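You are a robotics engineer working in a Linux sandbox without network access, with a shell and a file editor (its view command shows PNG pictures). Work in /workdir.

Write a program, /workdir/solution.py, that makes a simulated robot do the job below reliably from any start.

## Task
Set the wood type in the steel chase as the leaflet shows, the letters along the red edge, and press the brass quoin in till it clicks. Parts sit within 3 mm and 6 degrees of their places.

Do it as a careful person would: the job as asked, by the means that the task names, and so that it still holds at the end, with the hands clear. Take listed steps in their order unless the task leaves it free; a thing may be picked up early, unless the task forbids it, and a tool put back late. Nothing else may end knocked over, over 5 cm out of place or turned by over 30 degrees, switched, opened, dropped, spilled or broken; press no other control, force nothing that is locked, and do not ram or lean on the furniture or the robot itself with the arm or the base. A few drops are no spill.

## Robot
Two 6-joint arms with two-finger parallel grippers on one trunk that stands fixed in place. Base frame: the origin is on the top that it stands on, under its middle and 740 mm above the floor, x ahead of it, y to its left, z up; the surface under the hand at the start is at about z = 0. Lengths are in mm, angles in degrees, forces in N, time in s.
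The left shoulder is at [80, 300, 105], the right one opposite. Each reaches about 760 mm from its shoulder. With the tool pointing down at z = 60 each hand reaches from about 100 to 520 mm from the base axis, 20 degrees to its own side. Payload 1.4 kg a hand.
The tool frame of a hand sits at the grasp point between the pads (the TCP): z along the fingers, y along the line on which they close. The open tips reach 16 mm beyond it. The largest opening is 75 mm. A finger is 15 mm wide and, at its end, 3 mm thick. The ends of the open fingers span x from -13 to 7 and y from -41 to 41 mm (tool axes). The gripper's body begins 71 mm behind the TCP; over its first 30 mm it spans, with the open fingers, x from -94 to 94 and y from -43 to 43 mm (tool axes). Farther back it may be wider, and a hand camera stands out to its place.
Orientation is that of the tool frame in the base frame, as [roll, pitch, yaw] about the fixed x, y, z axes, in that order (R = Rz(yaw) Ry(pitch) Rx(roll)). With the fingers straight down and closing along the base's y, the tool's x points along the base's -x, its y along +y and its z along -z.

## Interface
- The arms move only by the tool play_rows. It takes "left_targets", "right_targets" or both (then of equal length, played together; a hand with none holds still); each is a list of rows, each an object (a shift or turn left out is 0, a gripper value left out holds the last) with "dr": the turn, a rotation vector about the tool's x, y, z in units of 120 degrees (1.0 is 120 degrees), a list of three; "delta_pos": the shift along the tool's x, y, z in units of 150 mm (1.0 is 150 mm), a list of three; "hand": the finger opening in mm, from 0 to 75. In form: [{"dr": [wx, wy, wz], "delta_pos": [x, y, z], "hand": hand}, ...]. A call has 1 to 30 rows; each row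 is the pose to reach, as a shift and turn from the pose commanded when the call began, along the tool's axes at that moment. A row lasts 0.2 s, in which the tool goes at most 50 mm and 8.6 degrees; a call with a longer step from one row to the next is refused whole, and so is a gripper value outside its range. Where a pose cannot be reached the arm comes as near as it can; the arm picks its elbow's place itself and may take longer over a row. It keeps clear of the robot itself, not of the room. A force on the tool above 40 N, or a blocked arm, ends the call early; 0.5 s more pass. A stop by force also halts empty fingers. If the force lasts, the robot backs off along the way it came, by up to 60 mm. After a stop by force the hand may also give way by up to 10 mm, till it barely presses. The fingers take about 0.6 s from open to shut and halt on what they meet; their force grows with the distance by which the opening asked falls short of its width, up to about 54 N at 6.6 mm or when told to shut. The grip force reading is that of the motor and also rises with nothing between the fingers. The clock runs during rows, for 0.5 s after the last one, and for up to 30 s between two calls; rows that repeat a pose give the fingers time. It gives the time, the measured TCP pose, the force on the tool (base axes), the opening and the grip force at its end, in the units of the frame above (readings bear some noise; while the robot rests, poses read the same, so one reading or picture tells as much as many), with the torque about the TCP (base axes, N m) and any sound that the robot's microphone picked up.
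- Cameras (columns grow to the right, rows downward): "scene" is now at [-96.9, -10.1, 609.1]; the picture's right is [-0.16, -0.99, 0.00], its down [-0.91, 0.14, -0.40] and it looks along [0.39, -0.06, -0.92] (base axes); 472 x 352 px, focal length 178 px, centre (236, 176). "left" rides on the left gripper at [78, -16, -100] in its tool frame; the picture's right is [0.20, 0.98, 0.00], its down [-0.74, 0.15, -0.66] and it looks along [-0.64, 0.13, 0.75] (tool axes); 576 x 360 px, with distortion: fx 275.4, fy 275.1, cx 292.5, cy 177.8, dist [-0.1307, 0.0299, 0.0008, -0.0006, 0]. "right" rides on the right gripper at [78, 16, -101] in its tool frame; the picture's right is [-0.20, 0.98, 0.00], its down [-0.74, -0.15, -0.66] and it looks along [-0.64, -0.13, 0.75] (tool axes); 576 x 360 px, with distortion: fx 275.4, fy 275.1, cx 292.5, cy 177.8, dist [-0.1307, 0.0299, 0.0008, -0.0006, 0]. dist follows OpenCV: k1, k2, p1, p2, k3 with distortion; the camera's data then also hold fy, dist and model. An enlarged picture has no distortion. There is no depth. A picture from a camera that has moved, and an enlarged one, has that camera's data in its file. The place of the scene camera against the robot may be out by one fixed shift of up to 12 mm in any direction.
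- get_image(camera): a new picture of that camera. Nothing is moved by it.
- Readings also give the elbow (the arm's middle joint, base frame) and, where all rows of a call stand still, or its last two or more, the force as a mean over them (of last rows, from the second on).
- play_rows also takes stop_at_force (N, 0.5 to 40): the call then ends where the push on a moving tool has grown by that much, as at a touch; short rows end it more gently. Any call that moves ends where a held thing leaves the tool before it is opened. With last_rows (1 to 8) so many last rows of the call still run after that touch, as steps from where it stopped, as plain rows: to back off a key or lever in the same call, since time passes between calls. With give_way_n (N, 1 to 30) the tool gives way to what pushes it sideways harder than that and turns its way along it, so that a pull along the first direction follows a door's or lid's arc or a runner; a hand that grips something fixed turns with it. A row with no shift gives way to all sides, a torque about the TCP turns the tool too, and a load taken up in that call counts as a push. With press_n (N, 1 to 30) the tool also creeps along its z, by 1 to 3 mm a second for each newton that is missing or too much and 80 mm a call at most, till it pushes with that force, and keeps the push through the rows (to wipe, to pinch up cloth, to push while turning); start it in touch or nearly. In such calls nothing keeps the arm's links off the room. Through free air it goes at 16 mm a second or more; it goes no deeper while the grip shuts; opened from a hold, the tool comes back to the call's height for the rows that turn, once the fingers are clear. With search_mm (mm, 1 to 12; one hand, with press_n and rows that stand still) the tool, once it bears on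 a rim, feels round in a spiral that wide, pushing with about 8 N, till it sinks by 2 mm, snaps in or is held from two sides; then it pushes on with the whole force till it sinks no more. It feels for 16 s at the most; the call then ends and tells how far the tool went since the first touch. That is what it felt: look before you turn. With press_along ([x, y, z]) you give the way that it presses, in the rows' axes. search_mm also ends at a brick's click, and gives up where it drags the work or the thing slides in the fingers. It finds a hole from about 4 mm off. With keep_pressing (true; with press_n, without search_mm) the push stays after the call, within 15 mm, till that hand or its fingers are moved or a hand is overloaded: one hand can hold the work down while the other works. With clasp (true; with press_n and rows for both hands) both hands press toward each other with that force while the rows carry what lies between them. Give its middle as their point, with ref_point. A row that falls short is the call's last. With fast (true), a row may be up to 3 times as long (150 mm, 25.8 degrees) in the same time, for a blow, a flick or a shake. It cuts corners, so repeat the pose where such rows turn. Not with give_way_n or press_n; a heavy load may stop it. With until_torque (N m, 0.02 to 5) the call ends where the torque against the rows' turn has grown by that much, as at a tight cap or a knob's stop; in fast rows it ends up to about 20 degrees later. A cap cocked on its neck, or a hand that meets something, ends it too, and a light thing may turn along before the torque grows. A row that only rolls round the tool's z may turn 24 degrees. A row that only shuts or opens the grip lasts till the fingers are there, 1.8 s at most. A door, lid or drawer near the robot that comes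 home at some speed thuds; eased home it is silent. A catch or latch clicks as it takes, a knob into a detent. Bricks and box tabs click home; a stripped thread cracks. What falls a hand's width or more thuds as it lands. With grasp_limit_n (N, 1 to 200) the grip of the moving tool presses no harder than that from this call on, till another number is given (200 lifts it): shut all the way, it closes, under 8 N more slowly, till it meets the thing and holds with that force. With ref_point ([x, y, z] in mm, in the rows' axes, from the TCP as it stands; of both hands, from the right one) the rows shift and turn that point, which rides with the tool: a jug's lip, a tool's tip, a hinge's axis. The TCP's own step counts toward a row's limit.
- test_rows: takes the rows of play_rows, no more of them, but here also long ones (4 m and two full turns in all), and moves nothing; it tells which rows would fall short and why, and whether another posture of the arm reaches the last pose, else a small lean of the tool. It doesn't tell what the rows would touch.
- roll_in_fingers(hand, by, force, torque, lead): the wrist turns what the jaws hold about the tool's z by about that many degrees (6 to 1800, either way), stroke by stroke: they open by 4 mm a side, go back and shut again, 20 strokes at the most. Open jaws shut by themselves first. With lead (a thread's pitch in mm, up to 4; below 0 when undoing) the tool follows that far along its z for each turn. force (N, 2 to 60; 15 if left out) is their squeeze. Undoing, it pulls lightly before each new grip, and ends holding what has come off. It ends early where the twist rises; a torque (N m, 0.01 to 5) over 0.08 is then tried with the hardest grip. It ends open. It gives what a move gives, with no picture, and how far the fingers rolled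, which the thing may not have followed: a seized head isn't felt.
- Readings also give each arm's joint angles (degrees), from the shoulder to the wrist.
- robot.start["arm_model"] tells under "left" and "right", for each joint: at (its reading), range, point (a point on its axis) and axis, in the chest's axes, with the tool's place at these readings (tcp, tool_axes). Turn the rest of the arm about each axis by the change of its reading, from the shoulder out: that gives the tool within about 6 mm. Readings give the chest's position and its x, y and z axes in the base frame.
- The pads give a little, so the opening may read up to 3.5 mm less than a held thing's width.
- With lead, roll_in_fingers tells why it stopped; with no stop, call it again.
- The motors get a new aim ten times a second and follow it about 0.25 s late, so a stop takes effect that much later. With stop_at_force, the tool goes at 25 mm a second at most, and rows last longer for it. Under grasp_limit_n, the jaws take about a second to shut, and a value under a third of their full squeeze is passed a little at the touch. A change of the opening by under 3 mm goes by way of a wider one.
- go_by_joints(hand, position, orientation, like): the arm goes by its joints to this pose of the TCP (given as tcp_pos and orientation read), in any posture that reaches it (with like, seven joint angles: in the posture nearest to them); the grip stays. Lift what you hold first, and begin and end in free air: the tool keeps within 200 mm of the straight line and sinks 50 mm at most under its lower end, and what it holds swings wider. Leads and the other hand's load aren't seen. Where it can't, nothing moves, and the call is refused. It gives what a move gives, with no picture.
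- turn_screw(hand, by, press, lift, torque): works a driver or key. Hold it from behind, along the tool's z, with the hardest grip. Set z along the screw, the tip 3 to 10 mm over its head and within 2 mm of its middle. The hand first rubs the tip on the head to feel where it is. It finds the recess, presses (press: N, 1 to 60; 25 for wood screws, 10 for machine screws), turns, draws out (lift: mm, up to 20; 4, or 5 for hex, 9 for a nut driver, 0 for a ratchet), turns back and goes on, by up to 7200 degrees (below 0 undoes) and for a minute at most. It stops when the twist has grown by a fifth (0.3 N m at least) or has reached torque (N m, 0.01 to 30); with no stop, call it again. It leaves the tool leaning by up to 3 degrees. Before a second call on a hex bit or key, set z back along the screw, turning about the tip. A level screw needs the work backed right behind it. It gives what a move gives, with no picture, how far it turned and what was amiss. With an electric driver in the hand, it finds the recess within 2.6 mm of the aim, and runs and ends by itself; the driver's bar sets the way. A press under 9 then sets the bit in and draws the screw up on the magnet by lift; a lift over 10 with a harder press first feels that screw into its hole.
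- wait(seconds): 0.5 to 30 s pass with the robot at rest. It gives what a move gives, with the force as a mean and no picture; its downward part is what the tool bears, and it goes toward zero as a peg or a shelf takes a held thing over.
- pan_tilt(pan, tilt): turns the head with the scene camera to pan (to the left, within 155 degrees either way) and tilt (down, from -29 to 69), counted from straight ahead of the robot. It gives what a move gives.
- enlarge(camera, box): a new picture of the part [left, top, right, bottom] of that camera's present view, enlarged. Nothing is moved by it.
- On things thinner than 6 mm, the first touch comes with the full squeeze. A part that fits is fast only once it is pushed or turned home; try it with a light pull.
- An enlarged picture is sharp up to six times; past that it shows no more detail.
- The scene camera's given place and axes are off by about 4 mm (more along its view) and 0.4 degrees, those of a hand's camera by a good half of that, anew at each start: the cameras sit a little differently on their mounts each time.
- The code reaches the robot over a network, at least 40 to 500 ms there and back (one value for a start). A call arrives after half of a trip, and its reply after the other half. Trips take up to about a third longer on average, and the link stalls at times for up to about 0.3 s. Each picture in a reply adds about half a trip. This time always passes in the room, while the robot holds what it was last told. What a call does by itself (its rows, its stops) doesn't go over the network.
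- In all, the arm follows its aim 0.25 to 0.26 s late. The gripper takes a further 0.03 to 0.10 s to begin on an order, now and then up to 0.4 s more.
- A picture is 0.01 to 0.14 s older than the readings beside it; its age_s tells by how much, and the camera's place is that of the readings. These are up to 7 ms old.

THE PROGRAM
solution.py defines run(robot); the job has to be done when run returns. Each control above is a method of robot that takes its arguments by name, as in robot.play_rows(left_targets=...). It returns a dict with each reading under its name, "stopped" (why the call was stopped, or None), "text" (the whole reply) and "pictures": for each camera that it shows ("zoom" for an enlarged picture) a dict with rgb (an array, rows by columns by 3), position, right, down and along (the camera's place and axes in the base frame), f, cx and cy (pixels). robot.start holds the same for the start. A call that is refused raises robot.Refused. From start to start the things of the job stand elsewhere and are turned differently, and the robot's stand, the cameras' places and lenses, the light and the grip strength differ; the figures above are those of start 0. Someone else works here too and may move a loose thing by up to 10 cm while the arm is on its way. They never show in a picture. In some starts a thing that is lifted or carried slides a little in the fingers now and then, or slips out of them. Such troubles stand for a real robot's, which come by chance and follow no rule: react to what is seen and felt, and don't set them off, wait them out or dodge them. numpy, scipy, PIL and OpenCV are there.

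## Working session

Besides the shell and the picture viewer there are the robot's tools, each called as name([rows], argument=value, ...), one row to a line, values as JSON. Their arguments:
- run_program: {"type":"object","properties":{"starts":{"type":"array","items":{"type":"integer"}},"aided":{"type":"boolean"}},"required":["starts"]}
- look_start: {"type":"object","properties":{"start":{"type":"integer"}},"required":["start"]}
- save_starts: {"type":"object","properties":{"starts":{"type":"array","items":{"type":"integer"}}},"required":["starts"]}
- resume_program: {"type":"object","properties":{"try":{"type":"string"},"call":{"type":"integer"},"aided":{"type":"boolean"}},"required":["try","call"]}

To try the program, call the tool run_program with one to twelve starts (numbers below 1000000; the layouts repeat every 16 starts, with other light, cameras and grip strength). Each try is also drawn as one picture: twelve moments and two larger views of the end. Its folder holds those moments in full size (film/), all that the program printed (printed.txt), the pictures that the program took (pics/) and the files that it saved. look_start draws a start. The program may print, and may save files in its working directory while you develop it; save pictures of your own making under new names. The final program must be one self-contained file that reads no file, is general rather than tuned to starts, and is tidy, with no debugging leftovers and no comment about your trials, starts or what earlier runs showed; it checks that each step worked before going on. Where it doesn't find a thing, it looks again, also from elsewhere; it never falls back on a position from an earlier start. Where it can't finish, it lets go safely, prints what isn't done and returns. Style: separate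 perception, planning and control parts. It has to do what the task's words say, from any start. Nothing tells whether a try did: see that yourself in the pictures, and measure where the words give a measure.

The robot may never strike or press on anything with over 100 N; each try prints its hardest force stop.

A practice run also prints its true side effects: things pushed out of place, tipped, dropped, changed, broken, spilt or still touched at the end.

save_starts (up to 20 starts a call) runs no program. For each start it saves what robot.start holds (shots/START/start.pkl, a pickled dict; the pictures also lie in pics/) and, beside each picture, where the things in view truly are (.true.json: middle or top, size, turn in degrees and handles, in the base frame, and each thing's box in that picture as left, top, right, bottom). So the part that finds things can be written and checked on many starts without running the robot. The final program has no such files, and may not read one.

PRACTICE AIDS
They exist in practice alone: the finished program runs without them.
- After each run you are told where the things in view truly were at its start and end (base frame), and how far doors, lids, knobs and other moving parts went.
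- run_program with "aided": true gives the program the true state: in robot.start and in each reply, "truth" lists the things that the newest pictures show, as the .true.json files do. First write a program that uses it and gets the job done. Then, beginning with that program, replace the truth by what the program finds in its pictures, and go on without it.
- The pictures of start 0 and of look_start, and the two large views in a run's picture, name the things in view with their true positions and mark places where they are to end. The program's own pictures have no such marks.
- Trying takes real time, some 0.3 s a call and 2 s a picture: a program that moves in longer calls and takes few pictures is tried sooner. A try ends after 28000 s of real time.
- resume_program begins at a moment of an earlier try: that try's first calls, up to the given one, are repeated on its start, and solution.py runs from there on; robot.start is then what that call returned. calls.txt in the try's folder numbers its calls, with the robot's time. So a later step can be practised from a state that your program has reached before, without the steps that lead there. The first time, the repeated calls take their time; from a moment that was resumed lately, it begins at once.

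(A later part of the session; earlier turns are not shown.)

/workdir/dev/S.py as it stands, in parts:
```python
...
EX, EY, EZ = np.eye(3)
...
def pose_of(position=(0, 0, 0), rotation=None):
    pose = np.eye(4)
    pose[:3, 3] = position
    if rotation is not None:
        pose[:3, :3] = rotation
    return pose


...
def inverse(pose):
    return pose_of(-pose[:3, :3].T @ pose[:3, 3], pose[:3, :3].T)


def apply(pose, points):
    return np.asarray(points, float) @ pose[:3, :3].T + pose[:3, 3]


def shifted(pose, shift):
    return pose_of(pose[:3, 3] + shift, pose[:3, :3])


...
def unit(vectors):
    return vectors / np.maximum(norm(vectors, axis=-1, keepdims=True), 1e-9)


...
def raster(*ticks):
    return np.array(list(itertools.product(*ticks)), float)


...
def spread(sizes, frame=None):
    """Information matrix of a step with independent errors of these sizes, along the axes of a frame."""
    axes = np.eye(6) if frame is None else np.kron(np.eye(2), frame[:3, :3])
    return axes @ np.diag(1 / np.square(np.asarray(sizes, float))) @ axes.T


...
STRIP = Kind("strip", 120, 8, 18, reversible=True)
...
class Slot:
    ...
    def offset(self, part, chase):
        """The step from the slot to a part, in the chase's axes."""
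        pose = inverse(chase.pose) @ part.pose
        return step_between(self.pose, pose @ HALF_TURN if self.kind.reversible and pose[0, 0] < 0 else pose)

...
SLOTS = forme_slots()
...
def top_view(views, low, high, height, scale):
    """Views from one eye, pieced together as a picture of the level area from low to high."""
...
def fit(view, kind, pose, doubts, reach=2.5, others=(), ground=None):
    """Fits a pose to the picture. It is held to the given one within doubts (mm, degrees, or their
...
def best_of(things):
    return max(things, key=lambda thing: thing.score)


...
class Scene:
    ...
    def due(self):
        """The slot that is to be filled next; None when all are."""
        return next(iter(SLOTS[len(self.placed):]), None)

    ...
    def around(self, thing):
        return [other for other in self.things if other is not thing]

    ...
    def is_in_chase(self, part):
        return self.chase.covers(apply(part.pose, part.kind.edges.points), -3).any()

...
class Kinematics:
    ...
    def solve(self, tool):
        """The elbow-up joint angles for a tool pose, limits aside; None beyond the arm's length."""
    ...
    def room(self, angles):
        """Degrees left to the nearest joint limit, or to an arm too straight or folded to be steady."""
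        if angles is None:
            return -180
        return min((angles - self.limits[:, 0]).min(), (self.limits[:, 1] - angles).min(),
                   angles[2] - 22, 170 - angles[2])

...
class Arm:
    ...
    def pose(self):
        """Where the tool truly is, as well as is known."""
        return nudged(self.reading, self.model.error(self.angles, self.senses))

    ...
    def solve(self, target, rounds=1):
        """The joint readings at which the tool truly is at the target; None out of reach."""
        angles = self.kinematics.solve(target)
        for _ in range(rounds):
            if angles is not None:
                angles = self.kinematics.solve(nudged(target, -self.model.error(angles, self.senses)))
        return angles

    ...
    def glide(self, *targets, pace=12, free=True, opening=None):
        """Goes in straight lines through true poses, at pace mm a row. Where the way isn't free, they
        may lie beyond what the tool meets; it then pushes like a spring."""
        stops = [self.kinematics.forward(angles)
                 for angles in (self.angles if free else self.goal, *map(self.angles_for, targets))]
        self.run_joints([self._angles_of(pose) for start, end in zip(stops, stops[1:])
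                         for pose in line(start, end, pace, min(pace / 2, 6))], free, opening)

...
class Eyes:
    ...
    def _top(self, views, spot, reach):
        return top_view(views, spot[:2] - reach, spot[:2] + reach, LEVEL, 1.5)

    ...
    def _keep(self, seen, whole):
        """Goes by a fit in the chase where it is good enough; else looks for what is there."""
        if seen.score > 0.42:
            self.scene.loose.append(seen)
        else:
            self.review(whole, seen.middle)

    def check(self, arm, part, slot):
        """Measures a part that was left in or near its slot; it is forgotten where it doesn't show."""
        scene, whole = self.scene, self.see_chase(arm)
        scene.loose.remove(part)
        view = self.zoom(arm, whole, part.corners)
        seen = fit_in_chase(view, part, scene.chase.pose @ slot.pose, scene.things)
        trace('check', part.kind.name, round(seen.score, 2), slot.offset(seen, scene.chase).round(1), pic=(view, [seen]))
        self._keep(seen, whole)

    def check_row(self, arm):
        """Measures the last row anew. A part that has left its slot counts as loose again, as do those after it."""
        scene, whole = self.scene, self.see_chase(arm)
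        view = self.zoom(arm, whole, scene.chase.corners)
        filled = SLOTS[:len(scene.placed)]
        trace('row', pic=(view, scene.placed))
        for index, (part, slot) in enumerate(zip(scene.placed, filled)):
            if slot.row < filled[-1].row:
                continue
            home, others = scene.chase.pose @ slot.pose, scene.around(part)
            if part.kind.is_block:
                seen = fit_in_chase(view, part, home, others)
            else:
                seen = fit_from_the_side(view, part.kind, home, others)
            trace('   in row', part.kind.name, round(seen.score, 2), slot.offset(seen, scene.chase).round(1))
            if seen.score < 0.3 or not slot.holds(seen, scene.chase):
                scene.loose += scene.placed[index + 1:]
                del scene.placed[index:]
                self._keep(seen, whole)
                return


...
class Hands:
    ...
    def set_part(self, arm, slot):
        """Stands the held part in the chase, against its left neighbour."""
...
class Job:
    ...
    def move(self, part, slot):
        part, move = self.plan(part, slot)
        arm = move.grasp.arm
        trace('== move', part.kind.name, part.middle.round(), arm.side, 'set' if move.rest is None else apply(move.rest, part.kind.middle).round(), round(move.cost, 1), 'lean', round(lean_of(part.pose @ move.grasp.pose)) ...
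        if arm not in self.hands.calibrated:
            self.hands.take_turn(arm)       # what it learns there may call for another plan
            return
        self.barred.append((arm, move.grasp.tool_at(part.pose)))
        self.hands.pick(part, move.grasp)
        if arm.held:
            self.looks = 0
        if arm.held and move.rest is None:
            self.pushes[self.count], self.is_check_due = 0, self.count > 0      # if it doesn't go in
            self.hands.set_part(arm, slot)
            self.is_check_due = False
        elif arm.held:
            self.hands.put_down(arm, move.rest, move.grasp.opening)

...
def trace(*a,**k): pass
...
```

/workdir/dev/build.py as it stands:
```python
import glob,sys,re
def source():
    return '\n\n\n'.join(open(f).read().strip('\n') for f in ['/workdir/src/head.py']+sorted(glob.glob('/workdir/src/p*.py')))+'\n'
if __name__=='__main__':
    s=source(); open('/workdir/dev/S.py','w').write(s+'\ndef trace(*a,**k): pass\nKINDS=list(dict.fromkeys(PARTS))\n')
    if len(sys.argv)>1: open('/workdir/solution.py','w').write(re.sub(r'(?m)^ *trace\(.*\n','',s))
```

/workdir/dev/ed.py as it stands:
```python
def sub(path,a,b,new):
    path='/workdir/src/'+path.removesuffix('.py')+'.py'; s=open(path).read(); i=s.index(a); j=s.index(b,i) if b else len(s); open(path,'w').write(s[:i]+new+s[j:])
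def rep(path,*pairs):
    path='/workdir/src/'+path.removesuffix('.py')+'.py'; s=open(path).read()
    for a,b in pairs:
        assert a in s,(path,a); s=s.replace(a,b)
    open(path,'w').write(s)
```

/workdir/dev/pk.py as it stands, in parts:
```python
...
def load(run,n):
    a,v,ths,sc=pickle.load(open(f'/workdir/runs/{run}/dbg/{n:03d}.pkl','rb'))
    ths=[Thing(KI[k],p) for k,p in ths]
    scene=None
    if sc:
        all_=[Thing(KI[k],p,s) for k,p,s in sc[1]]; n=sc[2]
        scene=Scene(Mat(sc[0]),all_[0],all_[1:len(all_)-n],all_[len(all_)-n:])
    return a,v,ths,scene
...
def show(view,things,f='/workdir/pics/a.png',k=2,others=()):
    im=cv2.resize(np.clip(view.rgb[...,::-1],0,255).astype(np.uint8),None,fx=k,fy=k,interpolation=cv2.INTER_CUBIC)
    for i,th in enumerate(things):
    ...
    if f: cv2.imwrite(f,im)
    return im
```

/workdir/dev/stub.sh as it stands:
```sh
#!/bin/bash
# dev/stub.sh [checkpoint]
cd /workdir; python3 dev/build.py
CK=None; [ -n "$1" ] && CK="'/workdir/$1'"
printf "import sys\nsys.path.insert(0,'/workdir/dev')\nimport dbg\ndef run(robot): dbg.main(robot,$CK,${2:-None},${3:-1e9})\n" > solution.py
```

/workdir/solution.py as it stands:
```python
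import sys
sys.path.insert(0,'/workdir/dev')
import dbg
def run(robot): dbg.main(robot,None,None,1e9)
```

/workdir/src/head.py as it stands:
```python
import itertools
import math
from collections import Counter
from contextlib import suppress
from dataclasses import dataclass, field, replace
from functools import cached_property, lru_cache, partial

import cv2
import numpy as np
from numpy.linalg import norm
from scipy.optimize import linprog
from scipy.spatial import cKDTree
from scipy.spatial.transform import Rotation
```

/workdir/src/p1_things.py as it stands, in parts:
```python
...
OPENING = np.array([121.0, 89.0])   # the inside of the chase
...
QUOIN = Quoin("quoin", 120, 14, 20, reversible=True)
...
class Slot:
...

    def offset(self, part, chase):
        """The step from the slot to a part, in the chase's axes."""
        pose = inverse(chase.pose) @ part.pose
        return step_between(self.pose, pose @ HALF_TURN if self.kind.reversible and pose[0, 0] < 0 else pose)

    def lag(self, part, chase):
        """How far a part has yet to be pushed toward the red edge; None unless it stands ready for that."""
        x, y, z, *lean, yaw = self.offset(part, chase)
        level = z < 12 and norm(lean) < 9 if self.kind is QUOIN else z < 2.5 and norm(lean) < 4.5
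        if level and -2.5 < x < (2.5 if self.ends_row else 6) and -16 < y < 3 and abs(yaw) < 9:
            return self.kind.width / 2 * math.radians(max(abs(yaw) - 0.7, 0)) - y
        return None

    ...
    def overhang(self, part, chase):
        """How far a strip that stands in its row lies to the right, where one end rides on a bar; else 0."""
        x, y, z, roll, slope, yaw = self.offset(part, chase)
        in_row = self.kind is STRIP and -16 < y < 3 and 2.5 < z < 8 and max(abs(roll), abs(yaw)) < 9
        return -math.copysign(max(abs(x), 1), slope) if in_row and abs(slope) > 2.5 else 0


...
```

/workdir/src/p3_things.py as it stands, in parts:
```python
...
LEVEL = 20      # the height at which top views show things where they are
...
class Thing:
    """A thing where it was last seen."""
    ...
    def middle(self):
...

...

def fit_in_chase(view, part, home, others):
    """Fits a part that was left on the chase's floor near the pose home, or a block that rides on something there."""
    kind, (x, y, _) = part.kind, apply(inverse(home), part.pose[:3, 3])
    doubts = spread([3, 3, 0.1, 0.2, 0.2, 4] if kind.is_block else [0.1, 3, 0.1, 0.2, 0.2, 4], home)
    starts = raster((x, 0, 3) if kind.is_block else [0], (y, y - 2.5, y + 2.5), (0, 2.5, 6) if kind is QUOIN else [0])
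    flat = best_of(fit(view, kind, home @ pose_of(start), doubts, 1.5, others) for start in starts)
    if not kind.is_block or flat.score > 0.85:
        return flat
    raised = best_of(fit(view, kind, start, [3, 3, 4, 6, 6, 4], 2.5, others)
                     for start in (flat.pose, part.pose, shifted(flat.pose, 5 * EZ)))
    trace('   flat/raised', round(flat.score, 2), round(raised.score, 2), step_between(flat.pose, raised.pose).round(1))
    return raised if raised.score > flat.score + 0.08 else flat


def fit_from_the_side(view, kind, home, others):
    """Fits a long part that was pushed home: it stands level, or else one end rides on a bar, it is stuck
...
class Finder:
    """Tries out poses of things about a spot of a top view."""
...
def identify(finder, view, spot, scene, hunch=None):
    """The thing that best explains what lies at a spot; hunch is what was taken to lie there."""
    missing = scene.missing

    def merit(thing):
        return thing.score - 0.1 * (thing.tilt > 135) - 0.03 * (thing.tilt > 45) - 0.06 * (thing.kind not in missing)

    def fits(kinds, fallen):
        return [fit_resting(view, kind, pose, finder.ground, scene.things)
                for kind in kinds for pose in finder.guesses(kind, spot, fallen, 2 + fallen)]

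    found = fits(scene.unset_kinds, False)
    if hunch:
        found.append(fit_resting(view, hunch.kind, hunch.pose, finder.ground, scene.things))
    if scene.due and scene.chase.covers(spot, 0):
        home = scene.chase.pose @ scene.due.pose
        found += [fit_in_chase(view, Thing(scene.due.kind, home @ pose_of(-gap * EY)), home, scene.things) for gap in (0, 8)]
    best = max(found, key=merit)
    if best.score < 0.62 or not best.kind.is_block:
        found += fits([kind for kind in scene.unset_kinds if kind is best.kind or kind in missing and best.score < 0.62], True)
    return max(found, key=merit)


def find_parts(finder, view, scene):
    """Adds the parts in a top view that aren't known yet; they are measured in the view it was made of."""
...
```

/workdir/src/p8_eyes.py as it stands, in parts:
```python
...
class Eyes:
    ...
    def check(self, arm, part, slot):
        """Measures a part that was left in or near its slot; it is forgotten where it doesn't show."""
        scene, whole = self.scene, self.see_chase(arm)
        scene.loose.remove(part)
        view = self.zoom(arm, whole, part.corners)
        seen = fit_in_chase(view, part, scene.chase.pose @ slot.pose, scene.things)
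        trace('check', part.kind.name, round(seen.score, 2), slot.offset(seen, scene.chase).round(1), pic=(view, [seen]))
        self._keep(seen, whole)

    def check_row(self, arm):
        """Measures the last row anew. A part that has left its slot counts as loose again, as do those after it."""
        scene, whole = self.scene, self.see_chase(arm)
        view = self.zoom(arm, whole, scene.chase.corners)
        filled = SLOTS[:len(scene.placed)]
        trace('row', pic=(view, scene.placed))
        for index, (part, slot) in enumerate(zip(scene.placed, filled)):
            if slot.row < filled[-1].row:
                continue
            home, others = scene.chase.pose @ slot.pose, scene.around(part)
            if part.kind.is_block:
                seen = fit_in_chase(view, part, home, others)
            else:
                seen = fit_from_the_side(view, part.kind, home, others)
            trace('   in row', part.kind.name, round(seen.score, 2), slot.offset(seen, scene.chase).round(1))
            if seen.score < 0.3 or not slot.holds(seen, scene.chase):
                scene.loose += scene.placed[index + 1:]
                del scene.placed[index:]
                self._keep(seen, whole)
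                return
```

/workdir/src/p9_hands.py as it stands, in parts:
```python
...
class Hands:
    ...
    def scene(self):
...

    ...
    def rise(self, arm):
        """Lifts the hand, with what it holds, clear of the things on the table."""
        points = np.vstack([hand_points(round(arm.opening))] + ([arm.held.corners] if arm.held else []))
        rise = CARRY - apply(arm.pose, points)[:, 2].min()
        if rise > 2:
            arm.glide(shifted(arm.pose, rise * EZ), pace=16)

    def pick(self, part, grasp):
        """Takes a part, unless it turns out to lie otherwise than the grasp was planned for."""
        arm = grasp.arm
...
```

```bash
cd /workdir && sed -n 250,272p runs/039_start66/trace.txt && cat > /tmp/t1.py <<'E'
import sys; sys.path.insert(0,'/workdir/dev')
from pk import *
a,v,ths,sc=load('039_start66',61)
slot=SLOTS[6]; home=sc.chase.pose@slot.pose
others=[sc.chase]+sc.placed
d=spread([0.1,3,0.1,0.2,0.2,4],home)
for y in np.arange(-25,0,1.25):
    s=fit(v,STRIP,home@pose_of([0,y,0]),d,1.5,others)
    print(y,round(s.score,2),slot.offset(s,sc.chase).round(1))
best=best_of(fit(v,STRIP,home@pose_of([0,y,0]),d,1.5,others) for y in np.arange(-25,0,2.5))
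show(v,[best],others=others)
E
python3 /tmp/t1.py
```

```text
[353] == move strip [ 329. -208.   15.] right set 1.8 lean 0 0.0 
[357] look right (array([-0. ,  1.1, -0. ]), True) 
[358] inspect strip 0.0 [-3.1 -1.4  0.   0.  -0.   0.1] #56
[358] rival strip 0.81 [ 3.8  2.7 -0.  -0.   0.   0.1] #57
[364]    settle 3 [-0.7 -0.4 -2.   0.3  0.4  0.2] 
[369]    settle 3 [-1.2 -0.7 -1.5  0.3  0.6  0.1] 
[370] gripped 7.1 8 56.7 
[374] look right (array([-0.6,  3.3,  0.2]), True) 
[374] chase 0.68 [ 0.04 -0.51  0.    0.    0.    0.09] #58
[375] fit_held 0.63 [0.4 0.1 0. ] across -0.3 swing 0.0 
[375] held strip 0.63 7.1 #59
[376]    settle 0 [-0.5  0.5  0.9  0.1 -0.4 -0. ] 
[379]    settle 2 [-0.4 -0.1 -0.9 -0.2  0.2  0.1] 
[380] down [  1.  -10.3  -0.9  -0.1  -1.1  -0.1] [0.3 1.  6.3] 
[384] look right (array([ 1.1, -0.1, -0.2]), True) 
[384] chase 0.66 [ 0.02 -0.08  0.    0.    0.    0.03] #60
[385] check strip 0.32 [  0.  -14.5  -0.   -0.    0.    1.1] #61
[385] seed [267. -30.  20.] 0.55 pumpkin 0.3 [291. -32.  47.] 90 
[385] seed [266. -53.  20.] 0.5 bat 0.27 [269. -74.  36.] 90 
[385] seed [267.  -8.  20.] 0.48 word 0.32 [292. -21.  42.] 0 
[385] seed [269.  14.  20.] 0.3 bat 0.35 [285.  -1.  42.] 0 
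[385] step 6 strip None 0 
[385] == move strip [386. 207.  15.] left set 2.0 lean 0 0.0 
-25.0 0.0 [  0.  -23.7  -0.    0.    0.   -0.9]
-23.75 0.0 [  0.  -23.7  -0.    0.    0.   -1. ]
-22.5 0.0 [  0.  -23.7  -0.    0.    0.   -1. ]
-21.25 0.01 [  0.  -22.1  -0.   -0.    0.    0.3]
-20.0 0.04 [  0.  -20.2  -0.    0.    0.   -0. ]
-18.75 0.1 [  0.  -17.7  -0.   -0.    0.   -1.1]
-17.5 0.71 [  0.  -15.   -0.   -0.    0.   -1.1]
-16.25 0.71 [  0. -15.  -0.   0.   0.  -1.]
-15.0 0.72 [  0.  -15.   -0.   -0.    0.   -1.1]
-13.75 0.71 [  0.  -15.   -0.   -0.    0.   -1.1]
-12.5 0.27 [  0.  -14.   -0.   -0.    0.    1.2]
-11.25 0.21 [  0.  -10.8  -0.    0.    0.   -2. ]
-10.0 0.1 [ 0.  -9.9 -0.   0.   0.   0. ]
-8.75 0.02 [ 0. -7. -0. -0.  0. -1.]
-7.5 0.02 [ 0. -7. -0.  0.  0. -1.]
-6.25 0.0 [ 0.  -5.2  0.  -0.   0.  -1. ]
-5.0 0.0 [ 0.  -5.2 -0.   0.   0.  -1. ]
-3.75 0.0 [ 0.  -4.   0.  -0.   0.   0.3]
-2.5 0.0 [ 0.  -3.9  0.  -0.   0.   0.3]
-1.25 0.0 [-0.  -1.   0.   0.  -0.   0.7]
```

View /workdir/pics/a.png

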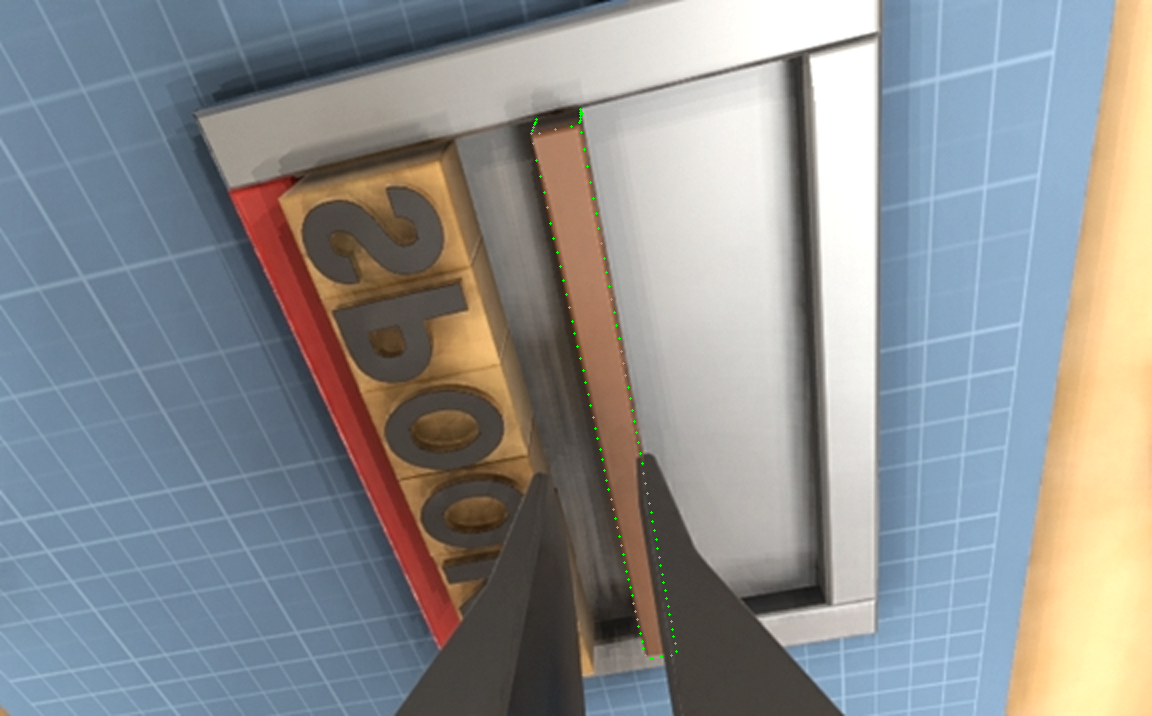

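```bash
cd /workdir && cat src/p5_kinematics.py && sed -n 1,150p src/p6_plans.py
```

```text
# ======================================================================================
# Planning: the arm's kinematics
# ======================================================================================

JOINTS = [0, 1, 3, 4, 5, 6]     # of the seven that are reported, the third never moves


class Trouble(Exception):
    """A step didn't go as planned."""


class Kinematics:
    """A base turn, three parallel joints, and a wrist whose two axes cross."""

    def __init__(self, model, chest):
        self.home_angles = np.array(model["at"])[JOINTS]
        self.limits = np.array(model["range"])[JOINTS]
        self.points = apply(chest, np.array(model["point"])[JOINTS])
        self.axes = unit(np.array(model["axis"])[JOINTS] @ chest[:3, :3].T)
        tool_axes = Rotation.from_matrix(np.array(model["tool_axes"]).T).as_matrix()
        self.home = chest @ pose_of(model["tcp"], tool_axes)
        self.wrist = self.points[5] + self.axes[5] * ((self.points[4] - self.points[5]) @ self.axes[5])

    def chain(self, angles):
        """The tool's pose, and each joint's point and axis."""
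        moved, points, axes = np.eye(4), [], []
        for point, axis, angle in zip(self.points, self.axes, angles - self.home_angles):
            points.append(apply(moved, point))
            axes.append(moved[:3, :3] @ axis)
            rotation = turn(axis * angle)
            moved = moved @ pose_of(point - rotation @ point, rotation)
        return moved @ self.home, np.array(points), np.array(axes)

    def forward(self, angles):
        return self.chain(angles)[0]

    def jacobian(self, angles):
        """The tool's step for a degree of each joint."""
        tool, points, axes = self.chain(angles)
        return np.vstack([np.radians(np.cross(axes, tool[:3, 3] - points)).T, axes.T])

    def folded(self, heading):
        """Joint angles with the hand drawn in to the base, and the base turned to this heading."""
        position = self.points[0] * [1, 1, 0] + turn(EZ * heading) @ [190, 0, 135]
        return self.solve(pose_of(position, upright(180 + heading)))

    def bones(self, angles):
        """The arm and its hand as rods with round ends: start, end, radius."""
        tool, (base, shoulder, elbow, bend, sway, _), axes = self.chain(angles)
        over = unit(np.cross(bend - elbow, axes[2]))
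        hand = apply(tool, [[-44, 0, -165], [-44, 0, -105], [70, 0, -108], [-62, -30, -88], [-62, 30, -88],
                            [-12, -44, -55], [-12, 44, -55], [0, -40, 8], [0, 40, 8]])
        return [(base * [1, 1, 0], base * [1, 1, 0] + 60 * EZ, 42), (shoulder, shoulder, 50), (shoulder, elbow, 42),
                (elbow, elbow + 50 * over + 0.25 * (bend - elbow), 52), (elbow + 45 * over, bend, 42),
                (bend, sway, 46), (hand[0], hand[1], 42), (hand[1], hand[2], 30), (hand[3], hand[4], 32),
                (hand[5], hand[6], 24), (hand[5], hand[7], 12), (hand[6], hand[8], 12)]

    def balls(self, angles):
        """The same as a string of balls: centre, radius, and whether it is one of the outer links."""
        return np.array([[*(start + (end - start) * share), radius, 3 <= index <= 6]
                         for index, (start, end, radius) in enumerate(self.bones(angles))
                         for share in np.linspace(0, 1, int(norm(end - start) / 45) + 2)])

    def base_gap(self, angles, points):
        """How far points of the hand keep from the arm's own shoulder, and from the box about its foot."""
        points = points - self.points[0] * [1, 1, 0]
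        shoulder = turn(self.axes[0] * angles[0]) @ [12, 0, self.points[1, 2]]
        to_foot = norm(np.maximum(np.abs(points) - [37, 99, 61], 0), axis=1)
        return min(to_foot.min(), norm(points - shoulder, axis=1).min() - 64)

    def solve(self, tool):
        """The elbow-up joint angles for a tool pose, limits aside; None beyond the arm's length."""
        (base, shoulder, elbow, bend, _, _), (up, side, _, _, sway, roll) = self.points, self.axes
        motion = tool @ inverse(self.home)
        wrist = apply(motion, self.wrist)
        heading = angle_about(up, self.wrist - base, wrist - base)
        back = turn(-up * heading)
        wrist, rest = base + back @ (wrist - base), back @ motion[:3, :3]
        level = np.cross(sway, side)
        sideways = np.clip(side @ rest @ roll, -1, 1)
        swayed = side * sideways + level * np.sign(level @ roll) * math.sqrt(1 - sideways ** 2)
        swing, pitch = angle_about(sway, roll, swayed), angle_about(side, swayed, rest @ roll)
        spin = angle_about(roll, side, turn(-sway * swing) @ turn(-side * pitch) @ rest @ side)
        reach = wrist - turn(side * pitch) @ (self.wrist - bend) - shoulder
        upper, lower = elbow - shoulder, bend - elbow
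        cosine = (reach @ reach - upper @ upper - lower @ lower) / (2 * norm(upper) * norm(lower))
        if abs(cosine) > 1:
            return None
        fold = math.degrees(math.acos(cosine)) - angle_about(side, upper, lower)
        lift = angle_about(side, upper + turn(side * fold) @ lower, reach)
        angles = self.home_angles + [heading, lift, fold, pitch - lift - fold, swing, spin]
        return (angles + 180) % 360 - 180

    def room(self, angles):
        """Degrees left to the nearest joint limit, or to an arm too straight or folded to be steady."""
        if angles is None:
            return -180
        return min((angles - self.limits[:, 0]).min(), (self.limits[:, 1] - angles).min(),
                   angles[2] - 22, 170 - angles[2])

    def sweep(self, start, end):
        """Joint angles, a row apart, of a swing in which the tool's height changes evenly."""
        heights = self.forward(start)[2, 3], self.forward(end)[2, 3]
        probes = [self.forward(start + (end - start) * k / 8) for k in range(9)]
        rates = np.max([gap_between(a, b) for a, b in zip(probes, probes[1:])], 0) * 8
        count = math.ceil(max(rates[0] / 36, rates[1] / 6.3, 1))
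        path = []
        for share in np.interp(np.arange(1, count + 3), [0, 2, count, count + 2], [0, 1 / count, 1 - 1 / count, 1]) \
                if count > 2 else np.arange(1, count + 1) / count:
            angles = start + (end - start) * share
            tool = self.forward(angles)
            tool[2, 3] = heights[0] + (heights[1] - heights[0]) * share
            level = self.solve(tool)
            path.append(angles if level is None else level)
        return path
# ======================================================================================
# Planning: where the arms may go, and how each part gets to its place
# ======================================================================================

CARRY = 46          # height of a carried part's underside over the table
HOVER = 45          # how far back from a grasp the hand stops to look
STEEPEST = 38       # the most that the hand leans near the table
SET_TIPS = 12       # height of the fingertips on a part that is to be set: they clear the chase


@dataclass
class Grasp:
    """A hold on a part: the tool's pose in the part's frame, and the width between the fingers."""
    arm: "Arm"
    pose: np.ndarray
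    width: float
    opening: float = 0.0    # of the fingers on their way in and out
    cost: float = 0.0
    is_plain: bool = True   # one of the few that every search tries
    skew: float = 0.0       # by which the closing fingers turn the part, where the hand has no room square to it

    @property
    def first_opening(self):
        return min(self.opening + 0.45 * abs(self.skew), 75)

    def tool_at(self, pose):
        """The tool's pose as it takes a part that lies at this pose."""
        tool = pose @ self.pose
        if not self.skew:
            return tool
        pinch = pose_of(apply(tool, [-4, 0, TIP - 4]))
        return pinch @ pose_of(rotation=turn(EZ * self.skew)) @ inverse(pinch) @ tool


@dataclass
class Move:
    """A grasp, and where the part is put down for another one; None where it goes into the chase."""
    grasp: Grasp
    rest: np.ndarray
    cost: float


@lru_cache
def hand_points(opening):
    """Points all over the fingers, the hand's body and its camera."""
    points = [raster(np.linspace(-100, -4, 9), np.linspace(-44, 44, 9), [-67, -96, -125]),
              raster(np.linspace(10, 88, 7), np.linspace(-22, 22, 3), [-92, -112])]
    levels, backs, thicks = np.array(FINGER[::-1]).T
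    for z in np.r_[np.arange(TIP, -20, -4), -28, -37, -46, -60]:
        back, thick = np.interp(z, levels, backs), np.interp(z, levels, thicks)
        xs = np.linspace(back, FINGER_FRONT, round((FINGER_FRONT - back) / 6) + 1)
        points.append(raster(xs, np.outer([1, -1], [opening / 2, opening / 2 + thick]).ravel(), [z]))
    return np.vstack(points)


def lean_of(tool):
    return math.degrees(math.acos(np.clip(-tool[2, 2], -1, 1)))


def backed(tool, distance):
    return shifted(tool, -distance * tool[:3, 2])


def steepest(part):
    """The most that a hand at this part leans."""
    return 64 if part.is_on_end else STEEPEST


def hover_over(tool):
    if lean_of(tool) > STEEPEST + 10:
        return backed(tool, HOVER + 10)
    return shifted(backed(tool, HOVER / 2), EZ * HOVER / 2)


class Space:
    """A map of how high things stand, widened by margins."""

    LOW, SHAPE, CELL = np.array([-300, -900]), (600, 900), 2.0
    MARGINS = (2, 6, 12)

    def __init__(self, scene, postures, without=None):
        """postures are the joint angles at which each arm stands while the other one moves."""
        self.idle = {arm: other.kinematics.balls(angles) for arm in postures
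                     for other, angles in postures.items() if other is not arm}
        self.effort = 0     # poses looked at
        heights = np.zeros(self.SHAPE, np.float32)
        solids = [scene.mat.corners, *STAND]
        for thing in scene.around(without):
            berth = np.array([0, 10, 10]) * thing.is_on_end
            solids += [apply(thing.pose, box_corners(low - berth, high + berth)) for low, high in thing.kind.solids]
        for points in sorted(solids, key=lambda points: points[:, 2].max()):
            cells = np.round(16 * (points[:, 1::-1] - self.LOW[::-1]) / self.CELL).astype(np.int32)
            cv2.fillConvexPoly(heights, cv2.convexHull(cells), points[:, 2].max(), shift=4)
        x = self.LOW[0] + self.CELL * np.arange(self.SHAPE[0])
        heights = np.maximum(heights, np.float32((x - scene.leaflet_foot) * LEAFLET_SLOPE)[:, None])
        self.maps = [cv2.dilate(heights, cv2.getStructuringElement(cv2.MORPH_ELLIPSE, (margin + 1,) * 2)) + min(margin, 7)
                     for margin in self.MARGINS]

    def _cells(self, points):
        cells = np.clip(np.round((points[:, :2] - self.LOW) / self.CELL), 0, np.subtract(self.SHAPE, 1))
        return tuple(cells.astype(int).T)

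    def heights(self, points):
        return self.maps[0][self._cells(points)]

    def margin(self, points):
        """The widest of the margins that all these points keep; 0 for none."""
        cells = self._cells(points)
        return max((margin for margin, heights in zip(self.MARGINS, self.maps) if (points[:, 2] > heights[cells]).all()), default=0)

    def has_room(self, kind, rest):
        """Whether a part can be put down on the mat at this pose."""
        return self.margin(apply(rest, kind.edges.points) + 8 * EZ) >= 6

    def pose_cost(self, arm, tool, opening, carried=None):
        """How awkward a pose of the tool is; infinite where it can't be taken."""
        self.effort += 1
        if arm.kinematics.room(arm.kinematics.solve(tool)) < -8:
            return math.inf
        hand = hand_points(round(opening))
        if carried is not None:
            hand = np.vstack([hand, carried])
        margin = self.margin(apply(tool, hand))
        if not margin:
            return math.inf
        angles = arm.solve(tool)
        room = arm.kinematics.room(angles)
        if room < 3:
            return math.inf
        to_base = arm.kinematics.base_gap(angles, apply(arm.kinematics.forward(angles), hand_points(75)))
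        balls = arm.kinematics.balls(angles)
        links = apply(tool @ inverse(arm.kinematics.forward(angles)), balls[balls[:, 4] > 0, :3])
        skin = (links[:, None] + BALL * balls[balls[:, 4] > 0, 3, None, None]).reshape(-1, 3)
        others = self.idle[arm]
        to_other = (norm(balls[:, None, :3] - others[:, :3], axis=2) - balls[:, None, 3] - others[:, 3]).min()
        if to_base < 1 or to_other < 10 or not self.margin(skin):
            return math.inf
        reach = norm(tool[:2, 3] - arm.kinematics.points[0, :2])
        return (3 / margin + 6 / room + 20 / (to_base + 3) + (lean_of(tool) / 40) ** 2 + (max(reach - 400, 0) / 110) ** 2)

    def routes(self, arm, target, opening, carried=None):
        """Joint angles along each free way to a pose: straight, over the top, or drawn in to the base."""
        start, end = arm.angles, arm.angles_for(target)
        ends = arm.pose, target
        base = arm.kinematics.points[0]

        def drawn_in(tool, height):
            heading = unit((tool[:3, 3] - base) * [1, 1, 0])
            upright = turn_onto(tool[:3, 2], -EZ) @ tool[:3, :3]
            return pose_of(base * [1, 1, 0] + 270 * heading + height * EZ, upright)
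```

```bash
cd /workdir && cat > /tmp/e1.py <<'E'
import sys; sys.path.insert(0,'/workdir/dev')
from ed import *
rep('src/p1_things.py',
('''    def offset(self, part, chase):
''','''    @property
    def runway(self):
        """From how far behind a part can be pushed home; a strip is guided by the bars."""
        return max(16, self.pose[1, 3] + OPENING[1] / 2 - 10) if self.kind is STRIP else 16

    def offset(self, part, chase):
'''),
("and -16 < y < 3 and abs(yaw) < 9:","and -self.runway < y < 3 and abs(yaw) < 9:"),
("self.kind is STRIP and -16 < y < 3 and","self.kind is STRIP and -self.runway < y < 3 and"))
rep('src/p3_things.py',
('''def fit_in_chase(view, part, home, others):
    """Fits a part that was left on the chase's floor near the pose home, or a block that rides on something there."""
    kind, (x, y, _) = part.kind, apply(inverse(home), part.pose[:3, 3])
    doubts = spread([3, 3, 0.1, 0.2, 0.2, 4] if kind.is_block else [0.1, 3, 0.1, 0.2, 0.2, 4], home)
    starts = raster((x, 0, 3) if kind.is_block else [0], (y, y - 2.5, y + 2.5), (0, 2.5, 6) if kind is QUOIN else [0])
    flat = best_of(fit(view, kind, home @ pose_of(start), doubts, 1.5, others) for start in starts)
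    if not kind.is_block or flat.score > 0.85:
        return flat
''','''def fit_in_chase(view, part, slot, scene):
    """Fits a part that was left on the chase's floor near its slot, or a block that rides on something there."""
    kind, home, others = part.kind, scene.chase.pose @ slot.pose, scene.around(part)
    x, y, _ = apply(inverse(home), part.pose[:3, 3])
    doubts = spread([3, 3, 0.1, 0.2, 0.2, 4] if kind.is_block else [0.1, 3, 0.1, 0.2, 0.2, 4], home)

    def fits(ys):
        starts = raster((x, 0, 3) if kind.is_block else [0], ys, (0, 2.5, 6) if kind is QUOIN else [0])
        return [fit(view, kind, home @ pose_of(start), doubts, 1.5, others) for start in starts]

    flat = best_of(fits((y, y - 2.5, y + 2.5)))
    if kind is STRIP and not flat.is_sure:
        flat = best_of([flat, *fits(-np.arange(0, slot.runway, 2.5))])
    if not kind.is_block or flat.score > 0.85:
        return flat
'''),
("Thing(scene.due.kind, home @ pose_of(-gap * EY)), home, scene.things) for gap","Thing(scene.due.kind, home @ pose_of(-gap * EY)), scene.due, scene) for gap"))
rep('src/p8_eyes.py',
("seen = fit_in_chase(view, part, scene.chase.pose @ slot.pose, scene.things)","seen = fit_in_chase(view, part, slot, scene)"),
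('''            home, others = scene.chase.pose @ slot.pose, scene.around(part)
            if part.kind.is_block:
                seen = fit_in_chase(view, part, home, others)
            else:
                seen = fit_from_the_side(view, part.kind, home, others)
''','''            if part.kind.is_block:
                seen = fit_in_chase(view, part, slot, scene)
            else:
                seen = fit_from_the_side(view, part.kind, scene.chase.pose @ slot.pose, scene.around(part))
'''))
rep('src/p9_hands.py',
('''        if rise > 2:
            arm.glide(shifted(arm.pose, rise * EZ), pace=16)
''','''        if rise > 2:
            inward = unit((arm.kinematics.points[0] - arm.pose[:3, 3]) * [1, 1, 0])
            tops = [shifted(arm.pose, rise * EZ + pull * inward) for pull in (0, 8, 16, 30)]
            arm.glide(max(tops, key=lambda top: min(arm.kinematics.room(arm.solve(top, 3)), 2)), pace=16)
'''))
E
python3 /tmp/e1.py && python3 dev/build.py && cat > /tmp/t2.py <<'E'
import sys,glob,re,time; sys.path.insert(0,'/workdir/dev')
from pk import *
# ghosts that a review of the chase would admit in the row checks
tot=0
for run in sorted(glob.glob('/workdir/runs/03[1-9]_*')):
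    try: tr=open(run+'/trace.txt').read()
    except: continue
    for m in re.finditer(r'\] row\s+#(\d+)',tr):
        n=int(m.group(1))
        try: a,v,ths,sc=load(run.split('/')[-1],n)
        except Exception as e: print('x',e); continue
        before=list(sc.loose); t=time.time()
        top=top_view([v],sc.chase.middle[:2]-90,sc.chase.middle[:2]+90,LEVEL,1.5)
        find_parts(Finder(top,sc.ground),v,sc)
        new=[p for p in sc.loose if p not in before]
        tot+=1
        print(run[-11:],n,len(sc.placed),round(v.pose[2,2],2),round(time.time()-t,1),[(p.kind.name,round(p.score,2),p.middle.round().tolist(),round(p.tilt),bool(sc.is_in_chase(p))) for p in new])
print(tot)
E
timeout 550 python3 /tmp/t2.py 2>&1 | grep -v "^\[" | tail -120
```

```text
python3.13: can't open file '/tmp/t2.py': [Errno 2] No such file or directoryTraceback (most recent call last):
  File "/tmp/e1.py", line 3, in <module>
    rep('src/p1_things.py',
    ~~~^^^^^^^^^^^^^^^^^^^^
    ('''    def offset(self, part, chase):
    ^^^^^^^^^^^^^^^^^^^^^^^^^^^^^^^^^^^^^^
    ...<7 lines>...
    ("and -16 < y < 3 and abs(yaw) < 9:","and -self.runway < y < 3 and abs(yaw) < 9:"),
    ^^^^^^^^^^^^^^^^^^^^^^^^^^^^^^^^^^^^^^^^^^^^^^^^^^^^^^^^^^^^^^^^^^^^^^^^^^^^^^^^^^^
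    ("self.kind is STRIP and -16 < y < 3 and","self.kind is STRIP and -self.runway < y < 3 and"))
    ^^^^^^^^^^^^^^^^^^^^^^^^^^^^^^^^^^^^^^^^^^^^^^^^^^^^^^^^^^^^^^^^^^^^^^^^^^^^^^^^^^^^^^^^^^^^^
  File "/workdir/dev/ed.py", line 4, in rep
    path='/workdir/src/'+path.removesuffix('.py')+'.py'; s=open(path).read()
                                                           ~~~~^^^^^^
FileNotFoundError: [Errno 2] No such file or directory: '/workdir/src/src/p1_things.py'
```

```bash
cd /workdir && sed -i "s#'src/#'#" /tmp/e1.py && python3 /tmp/e1.py && python3 dev/build.py; cat > /tmp/t2.py <<'E'
import sys,glob,re,time; sys.path.insert(0,'/workdir/dev')
from pk import *
import S as SS
SS.trace=lambda *a,**k: None
tot=0
for run in sorted(glob.glob('/workdir/runs/03[1-9]_*')):
    try: tr=open(run+'/trace.txt').read()
    except: continue
    for m in re.finditer(r'\] row\s+#(\d+)',tr):
        n=int(m.group(1))
        try: a,v,ths,sc=load(run.split('/')[-1],n)
        except Exception as e: print('x',e); continue
        before=list(sc.loose); t=time.time()
        top=top_view([v],sc.chase.middle[:2]-90,sc.chase.middle[:2]+90,LEVEL,1.5)
        find_parts(Finder(top,sc.ground),v,sc)
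        new=[p for p in sc.loose if p not in before]
        tot+=1
        print(run[-11:],n,len(sc.placed),round(v.pose[2,2],2),round(time.time()-t,1),[(p.kind.name,round(p.score,2),p.middle.round().tolist(),round(p.tilt),bool(sc.is_in_chase(p))) for p in new])
print(tot)
E
timeout 550 python3 /tmp/t2.py 2>&1 | tail -120
```

```text
031_start64 50 6 -0.57 0.0 []
031_start64 65 7 -0.56 0.0 []
031_start64 92 10 -0.56 0.0 []
031_start64 102 11 -0.56 0.0 []
031_start71 48 6 -0.56 0.0 []
031_start71 61 7 -0.56 0.0 []
031_start71 86 10 -0.56 0.0 []
031_start71 99 11 -0.56 0.0 []
031_start73 63 6 -0.57 0.0 []
031_start73 75 7 -0.57 0.0 []
031_start73 102 10 -0.56 0.0 []
031_start73 112 11 -0.56 0.0 []
031_start77 43 6 -0.57 0.0 []
031_start77 56 7 -0.56 0.0 []
031_start77 83 10 -0.56 0.0 []
031_start77 93 11 -0.56 0.0 []
031_start86 47 6 -0.56 0.0 []
031_start86 57 7 -0.56 0.0 []
031_start86 91 10 -0.56 0.0 []
031_start86 101 11 -0.56 0.0 []
032_start65 37 3 -0.55 3.0 [('O', np.float64(0.79), [346.0, -273.0, 16.0], 0, False)]
032_start65 63 6 -0.55 0.0 []
032_start65 73 7 -0.56 0.0 []
032_start65 85 8 -0.56 6.7 []
032_start65 101 9 -0.56 0.0 []
032_start65 111 10 -0.56 0.0 []
032_start65 115 10 -0.56 0.8 [('strip', np.float64(0.56), [344.0, -251.0, 10.0], 90, False)]
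032_start65 132 11 -0.56 0.0 []
032_start66 52 5 -0.56 0.0 []
032_start68 32 4 -0.56 0.0 []
032_start68 59 6 -0.57 0.0 []
032_start68 69 7 -0.56 0.0 []
032_start68 74 7 -0.56 0.0 []
032_start68 119 10 -0.56 0.0 []
032_start68 129 11 -0.56 0.0 []
032_start72 53 5 -0.56 0.0 []
032_start72 59 5 -0.56 0.0 []
032_start72 68 6 -0.56 0.0 []
032_start72 78 7 -0.55 0.0 []
032_start72 87 7 -0.56 0.0 []
032_start72 102 8 -0.56 0.0 []
032_start72 124 10 -0.56 0.0 []
032_start72 131 10 -0.56 5.0 []
032_start72 150 11 -0.55 0.0 []
033_start74 55 6 -0.56 0.0 []
033_start74 65 7 -0.55 0.0 []
033_start74 90 10 -0.55 0.0 []
033_start74 106 11 -0.56 0.0 []
033_start75 42 6 -0.56 0.0 []
033_start75 52 7 -0.56 0.0 []
033_start75 80 10 -0.56 0.0 []
033_start75 99 11 -0.56 0.0 []
033_start78 59 6 -0.56 0.0 []
033_start78 69 7 -0.56 0.0 []
033_start78 92 10 -0.55 0.0 []
033_start78 108 11 -0.56 0.0 []
034_start76 67 6 -0.56 0.0 []
034_start76 115 7 -0.56 0.0 []
034_start76 128 7 -0.57 0.0 []
034_start76 157 10 -0.56 0.0 []
034_start76 173 11 -0.56 0.0 []
034_start79 18 1 -0.56 0.0 []
034_start79 40 4 -0.41 3.1 [('P', np.float64(0.77), [335.0, 79.0, 15.0], 90, False)]
034_start79 61 6 -0.57 0.0 []
034_start79 71 7 -0.56 0.0 []
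034_start79 110 10 -0.56 0.0 []
034_start79 121 10 -0.3 0.0 []
034_start79 153 11 -0.56 0.0 []
034_start80 15 1 -0.56 7.9 [('K', np.float64(0.45), [289.0, -107.0, 20.0], 90, True)]
034_start80 123 6 -0.57 1.5 []
034_start81 31 4 -0.55 2.4 [('P', np.float64(0.5), [245.0, -240.0, 18.0], 90, True)]
034_start81 56 6 -0.56 0.0 []
034_start81 66 7 -0.56 0.0 []
034_start81 91 10 -0.56 0.0 []
034_start81 101 11 -0.56 0.0 []
038_start82 41 6 -0.56 0.0 []
038_start82 54 7 -0.56 0.0 []
038_start85 21 2 -0.56 0.0 []
038_start85 26 2 -0.56 0.0 []
038_start85 31 2 -0.57 0.0 []
039_start66 43 5 -0.57 0.0 []
039_start66 50 6 -0.57 0.0 []
039_start66 72 6 -0.56 2.2 [('strip', np.float64(0.61), [262.0, -6.0, 18.0], 0, True)]
039_start66 83 6 -0.57 2.2 [('strip', np.float64(0.63), [264.0, -5.0, 18.0], 0, True)]
039_start82 40 5 -0.56 0.0 []
039_start82 47 6 -0.56 0.0 []
039_start82 60 7 -0.56 0.0 []
039_start82 91 10 -0.56 0.0 []
039_start82 101 11 -0.56 0.0 []
039_start85 19 2 -0.57 0.0 []
039_start85 56 6 -0.56 0.0 []
039_start85 69 7 -0.56 0.0 []
039_start85 88 9 -0.57 0.0 []
039_start85 99 10 -0.56 0.0 []
039_start85 109 11 -0.56 0.0 []
039_start89 61 6 -0.56 0.0 []
039_start89 71 7 -0.56 0.0 []
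039_start89 104 10 -0.56 0.0 []
039_start89 114 11 -0.57 0.0 []
039_start90 49 6 -0.55 0.0 []
039_start90 59 7 -0.55 0.0 []
039_start90 64 7 -0.56 0.0 []
039_start90 105 10 -0.55 0.0 []
039_start90 118 11 -0.55 0.0 []
039_start91 42 6 -0.58 0.0 []
039_start91 52 7 -0.56 0.0 []
039_start91 79 10 -0.56 0.0 []
039_start91 94 11 -0.56 0.0 []
108
```

```bash
cd /workdir && cat > /tmp/e2.py <<'E'
import sys; sys.path.insert(0,'/workdir/dev')
from ed import *
rep('p8_eyes',
('''        """Measures the last row anew. A part that has left its slot counts as loose again, as do those after it."""
''','''        """Measures the last row anew, and looks for strays in the chase. A part that has left its slot
        counts as loose again, as do those after it."""
'''),
('''                self._keep(seen, whole)
                return
''','''                self._keep(seen, whole)
                return
        find_parts(Finder(self._top([view], scene.chase.middle, 90), scene.ground), view, scene)
'''))
rep('pa_job',
('''            self.pushes[self.count], self.is_check_due = 0, self.count > 0      # if it doesn't go in
            self.hands.set_part(arm, slot)
            self.is_check_due = False
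''','''            self.pushes[self.count], self.is_check_due = 0, self.count > 0      # unless it is seen to be in
            self.hands.set_part(arm, slot)
            self.is_check_due &= not any(map(self.scene.is_in_chase, self.candidates))
'''))
E
python3 /tmp/e2.py && dev/stub.sh runs/039_start66/ck/353.pkl None 480 && python3 dev/lint.py; cat solution.py
```

```text
unused def run
5 lines; over 120: 0 over 130: 0 max 79
[]
import sys
sys.path.insert(0,'/workdir/dev')
import dbg
def run(robot): dbg.main(robot,'/workdir/runs/039_start66/ck/353.pkl',None,480)
```

resume_program(try="039_start66", call=353)

```text
start 66: the program ran to its end; ended at 617 s after 127 calls; force stops 0; side effects: none; picture: runs/040_start66/film.png
truly, at the start (base frame, mm): letter y block middle [266.0, -288.0, 18.0], turned 27.0 degrees; letter k block middle [262.0, 213.0, 18.0], turned -52.0 degrees; letter o block middle [158.0, -101.0, 16.0], turned -49.0 degrees; letter o block middle [182.0, 231.0, 18.0], turned -104.0 degrees; letter p block middle [365.0, 112.0, 18.0], turned -170.0 degrees; letter s block middle [107.0, -129.0, 12.0], turned -63.0 degrees; bat block middle [112.0, 33.0, 12.0], turned 25.0 degrees; word block middle [451.0, -17.0, 18.0], turned 82.0 degrees; pumpkin block middle [444.0, -93.0, 18.0], turned 172.0 degrees; spacing strip middle [383.0, 208.0, 15.0], turned 136.0 degrees; spacing strip middle [136.0, -207.0, 13.0], turned 27.0 degrees; spring quoin middle [301.0, 353.0, 16.0], turned -174.0 degrees; type project board middle [315.0, -5.0, 3.0], turned -90.0 degrees; steel chase middle [265.0, -5.0, 12.0], turned -90.0 degrees; type leaflet middle [590.0, -5.0, 133.0], turned -90.0 degrees
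truly, at the end (base frame, mm): letter y block middle [296.0, 44.0, 21.0], turned -90.0 degrees; letter k block middle [296.0, 22.0, 21.0], turned -90.0 degrees; letter o block middle [296.0, 1.0, 21.0], turned -90.0 degrees; letter o block middle [296.0, -19.0, 21.0], turned -90.0 degrees; letter p block middle [296.0, -38.0, 21.0], turned -90.0 degrees; letter s block middle [296.0, -56.0, 21.0], turned -90.0 degrees; bat block middle [259.0, 36.0, 21.0], turned -90.0 degrees; word block middle [451.0, -17.0, 18.0], turned 82.0 degrees; pumpkin block middle [444.0, -93.0, 18.0], turned 172.0 degrees; spacing strip middle [383.0, 208.0, 15.0], turned 136.0 degrees; spacing strip middle [278.0, -5.0, 18.0], turned -90.0 degrees; spring quoin middle [301.0, 353.0, 16.0], turned -174.0 degrees; type leaflet middle [590.0, -5.0, 133.0], turned -90.0 degrees; type project board middle [315.0, -5.0, 3.0], turned -90.0 degrees; steel chase middle [265.0, -5.0, 12.0], turned -90.0 degrees
limit
calls 480 cpu 9 MB 165
```

```bash
cd /workdir && dev/stub.sh "" None && cat solution.py && df -h /workdir | tail -1 && du -sh runs
```

```text
import sys
sys.path.insert(0,'/workdir/dev')
import dbg
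def run(robot): dbg.main(robot,None,None,1e9)
/dev/vda        252G   12G   70G  14% /
9.6G	runs
```

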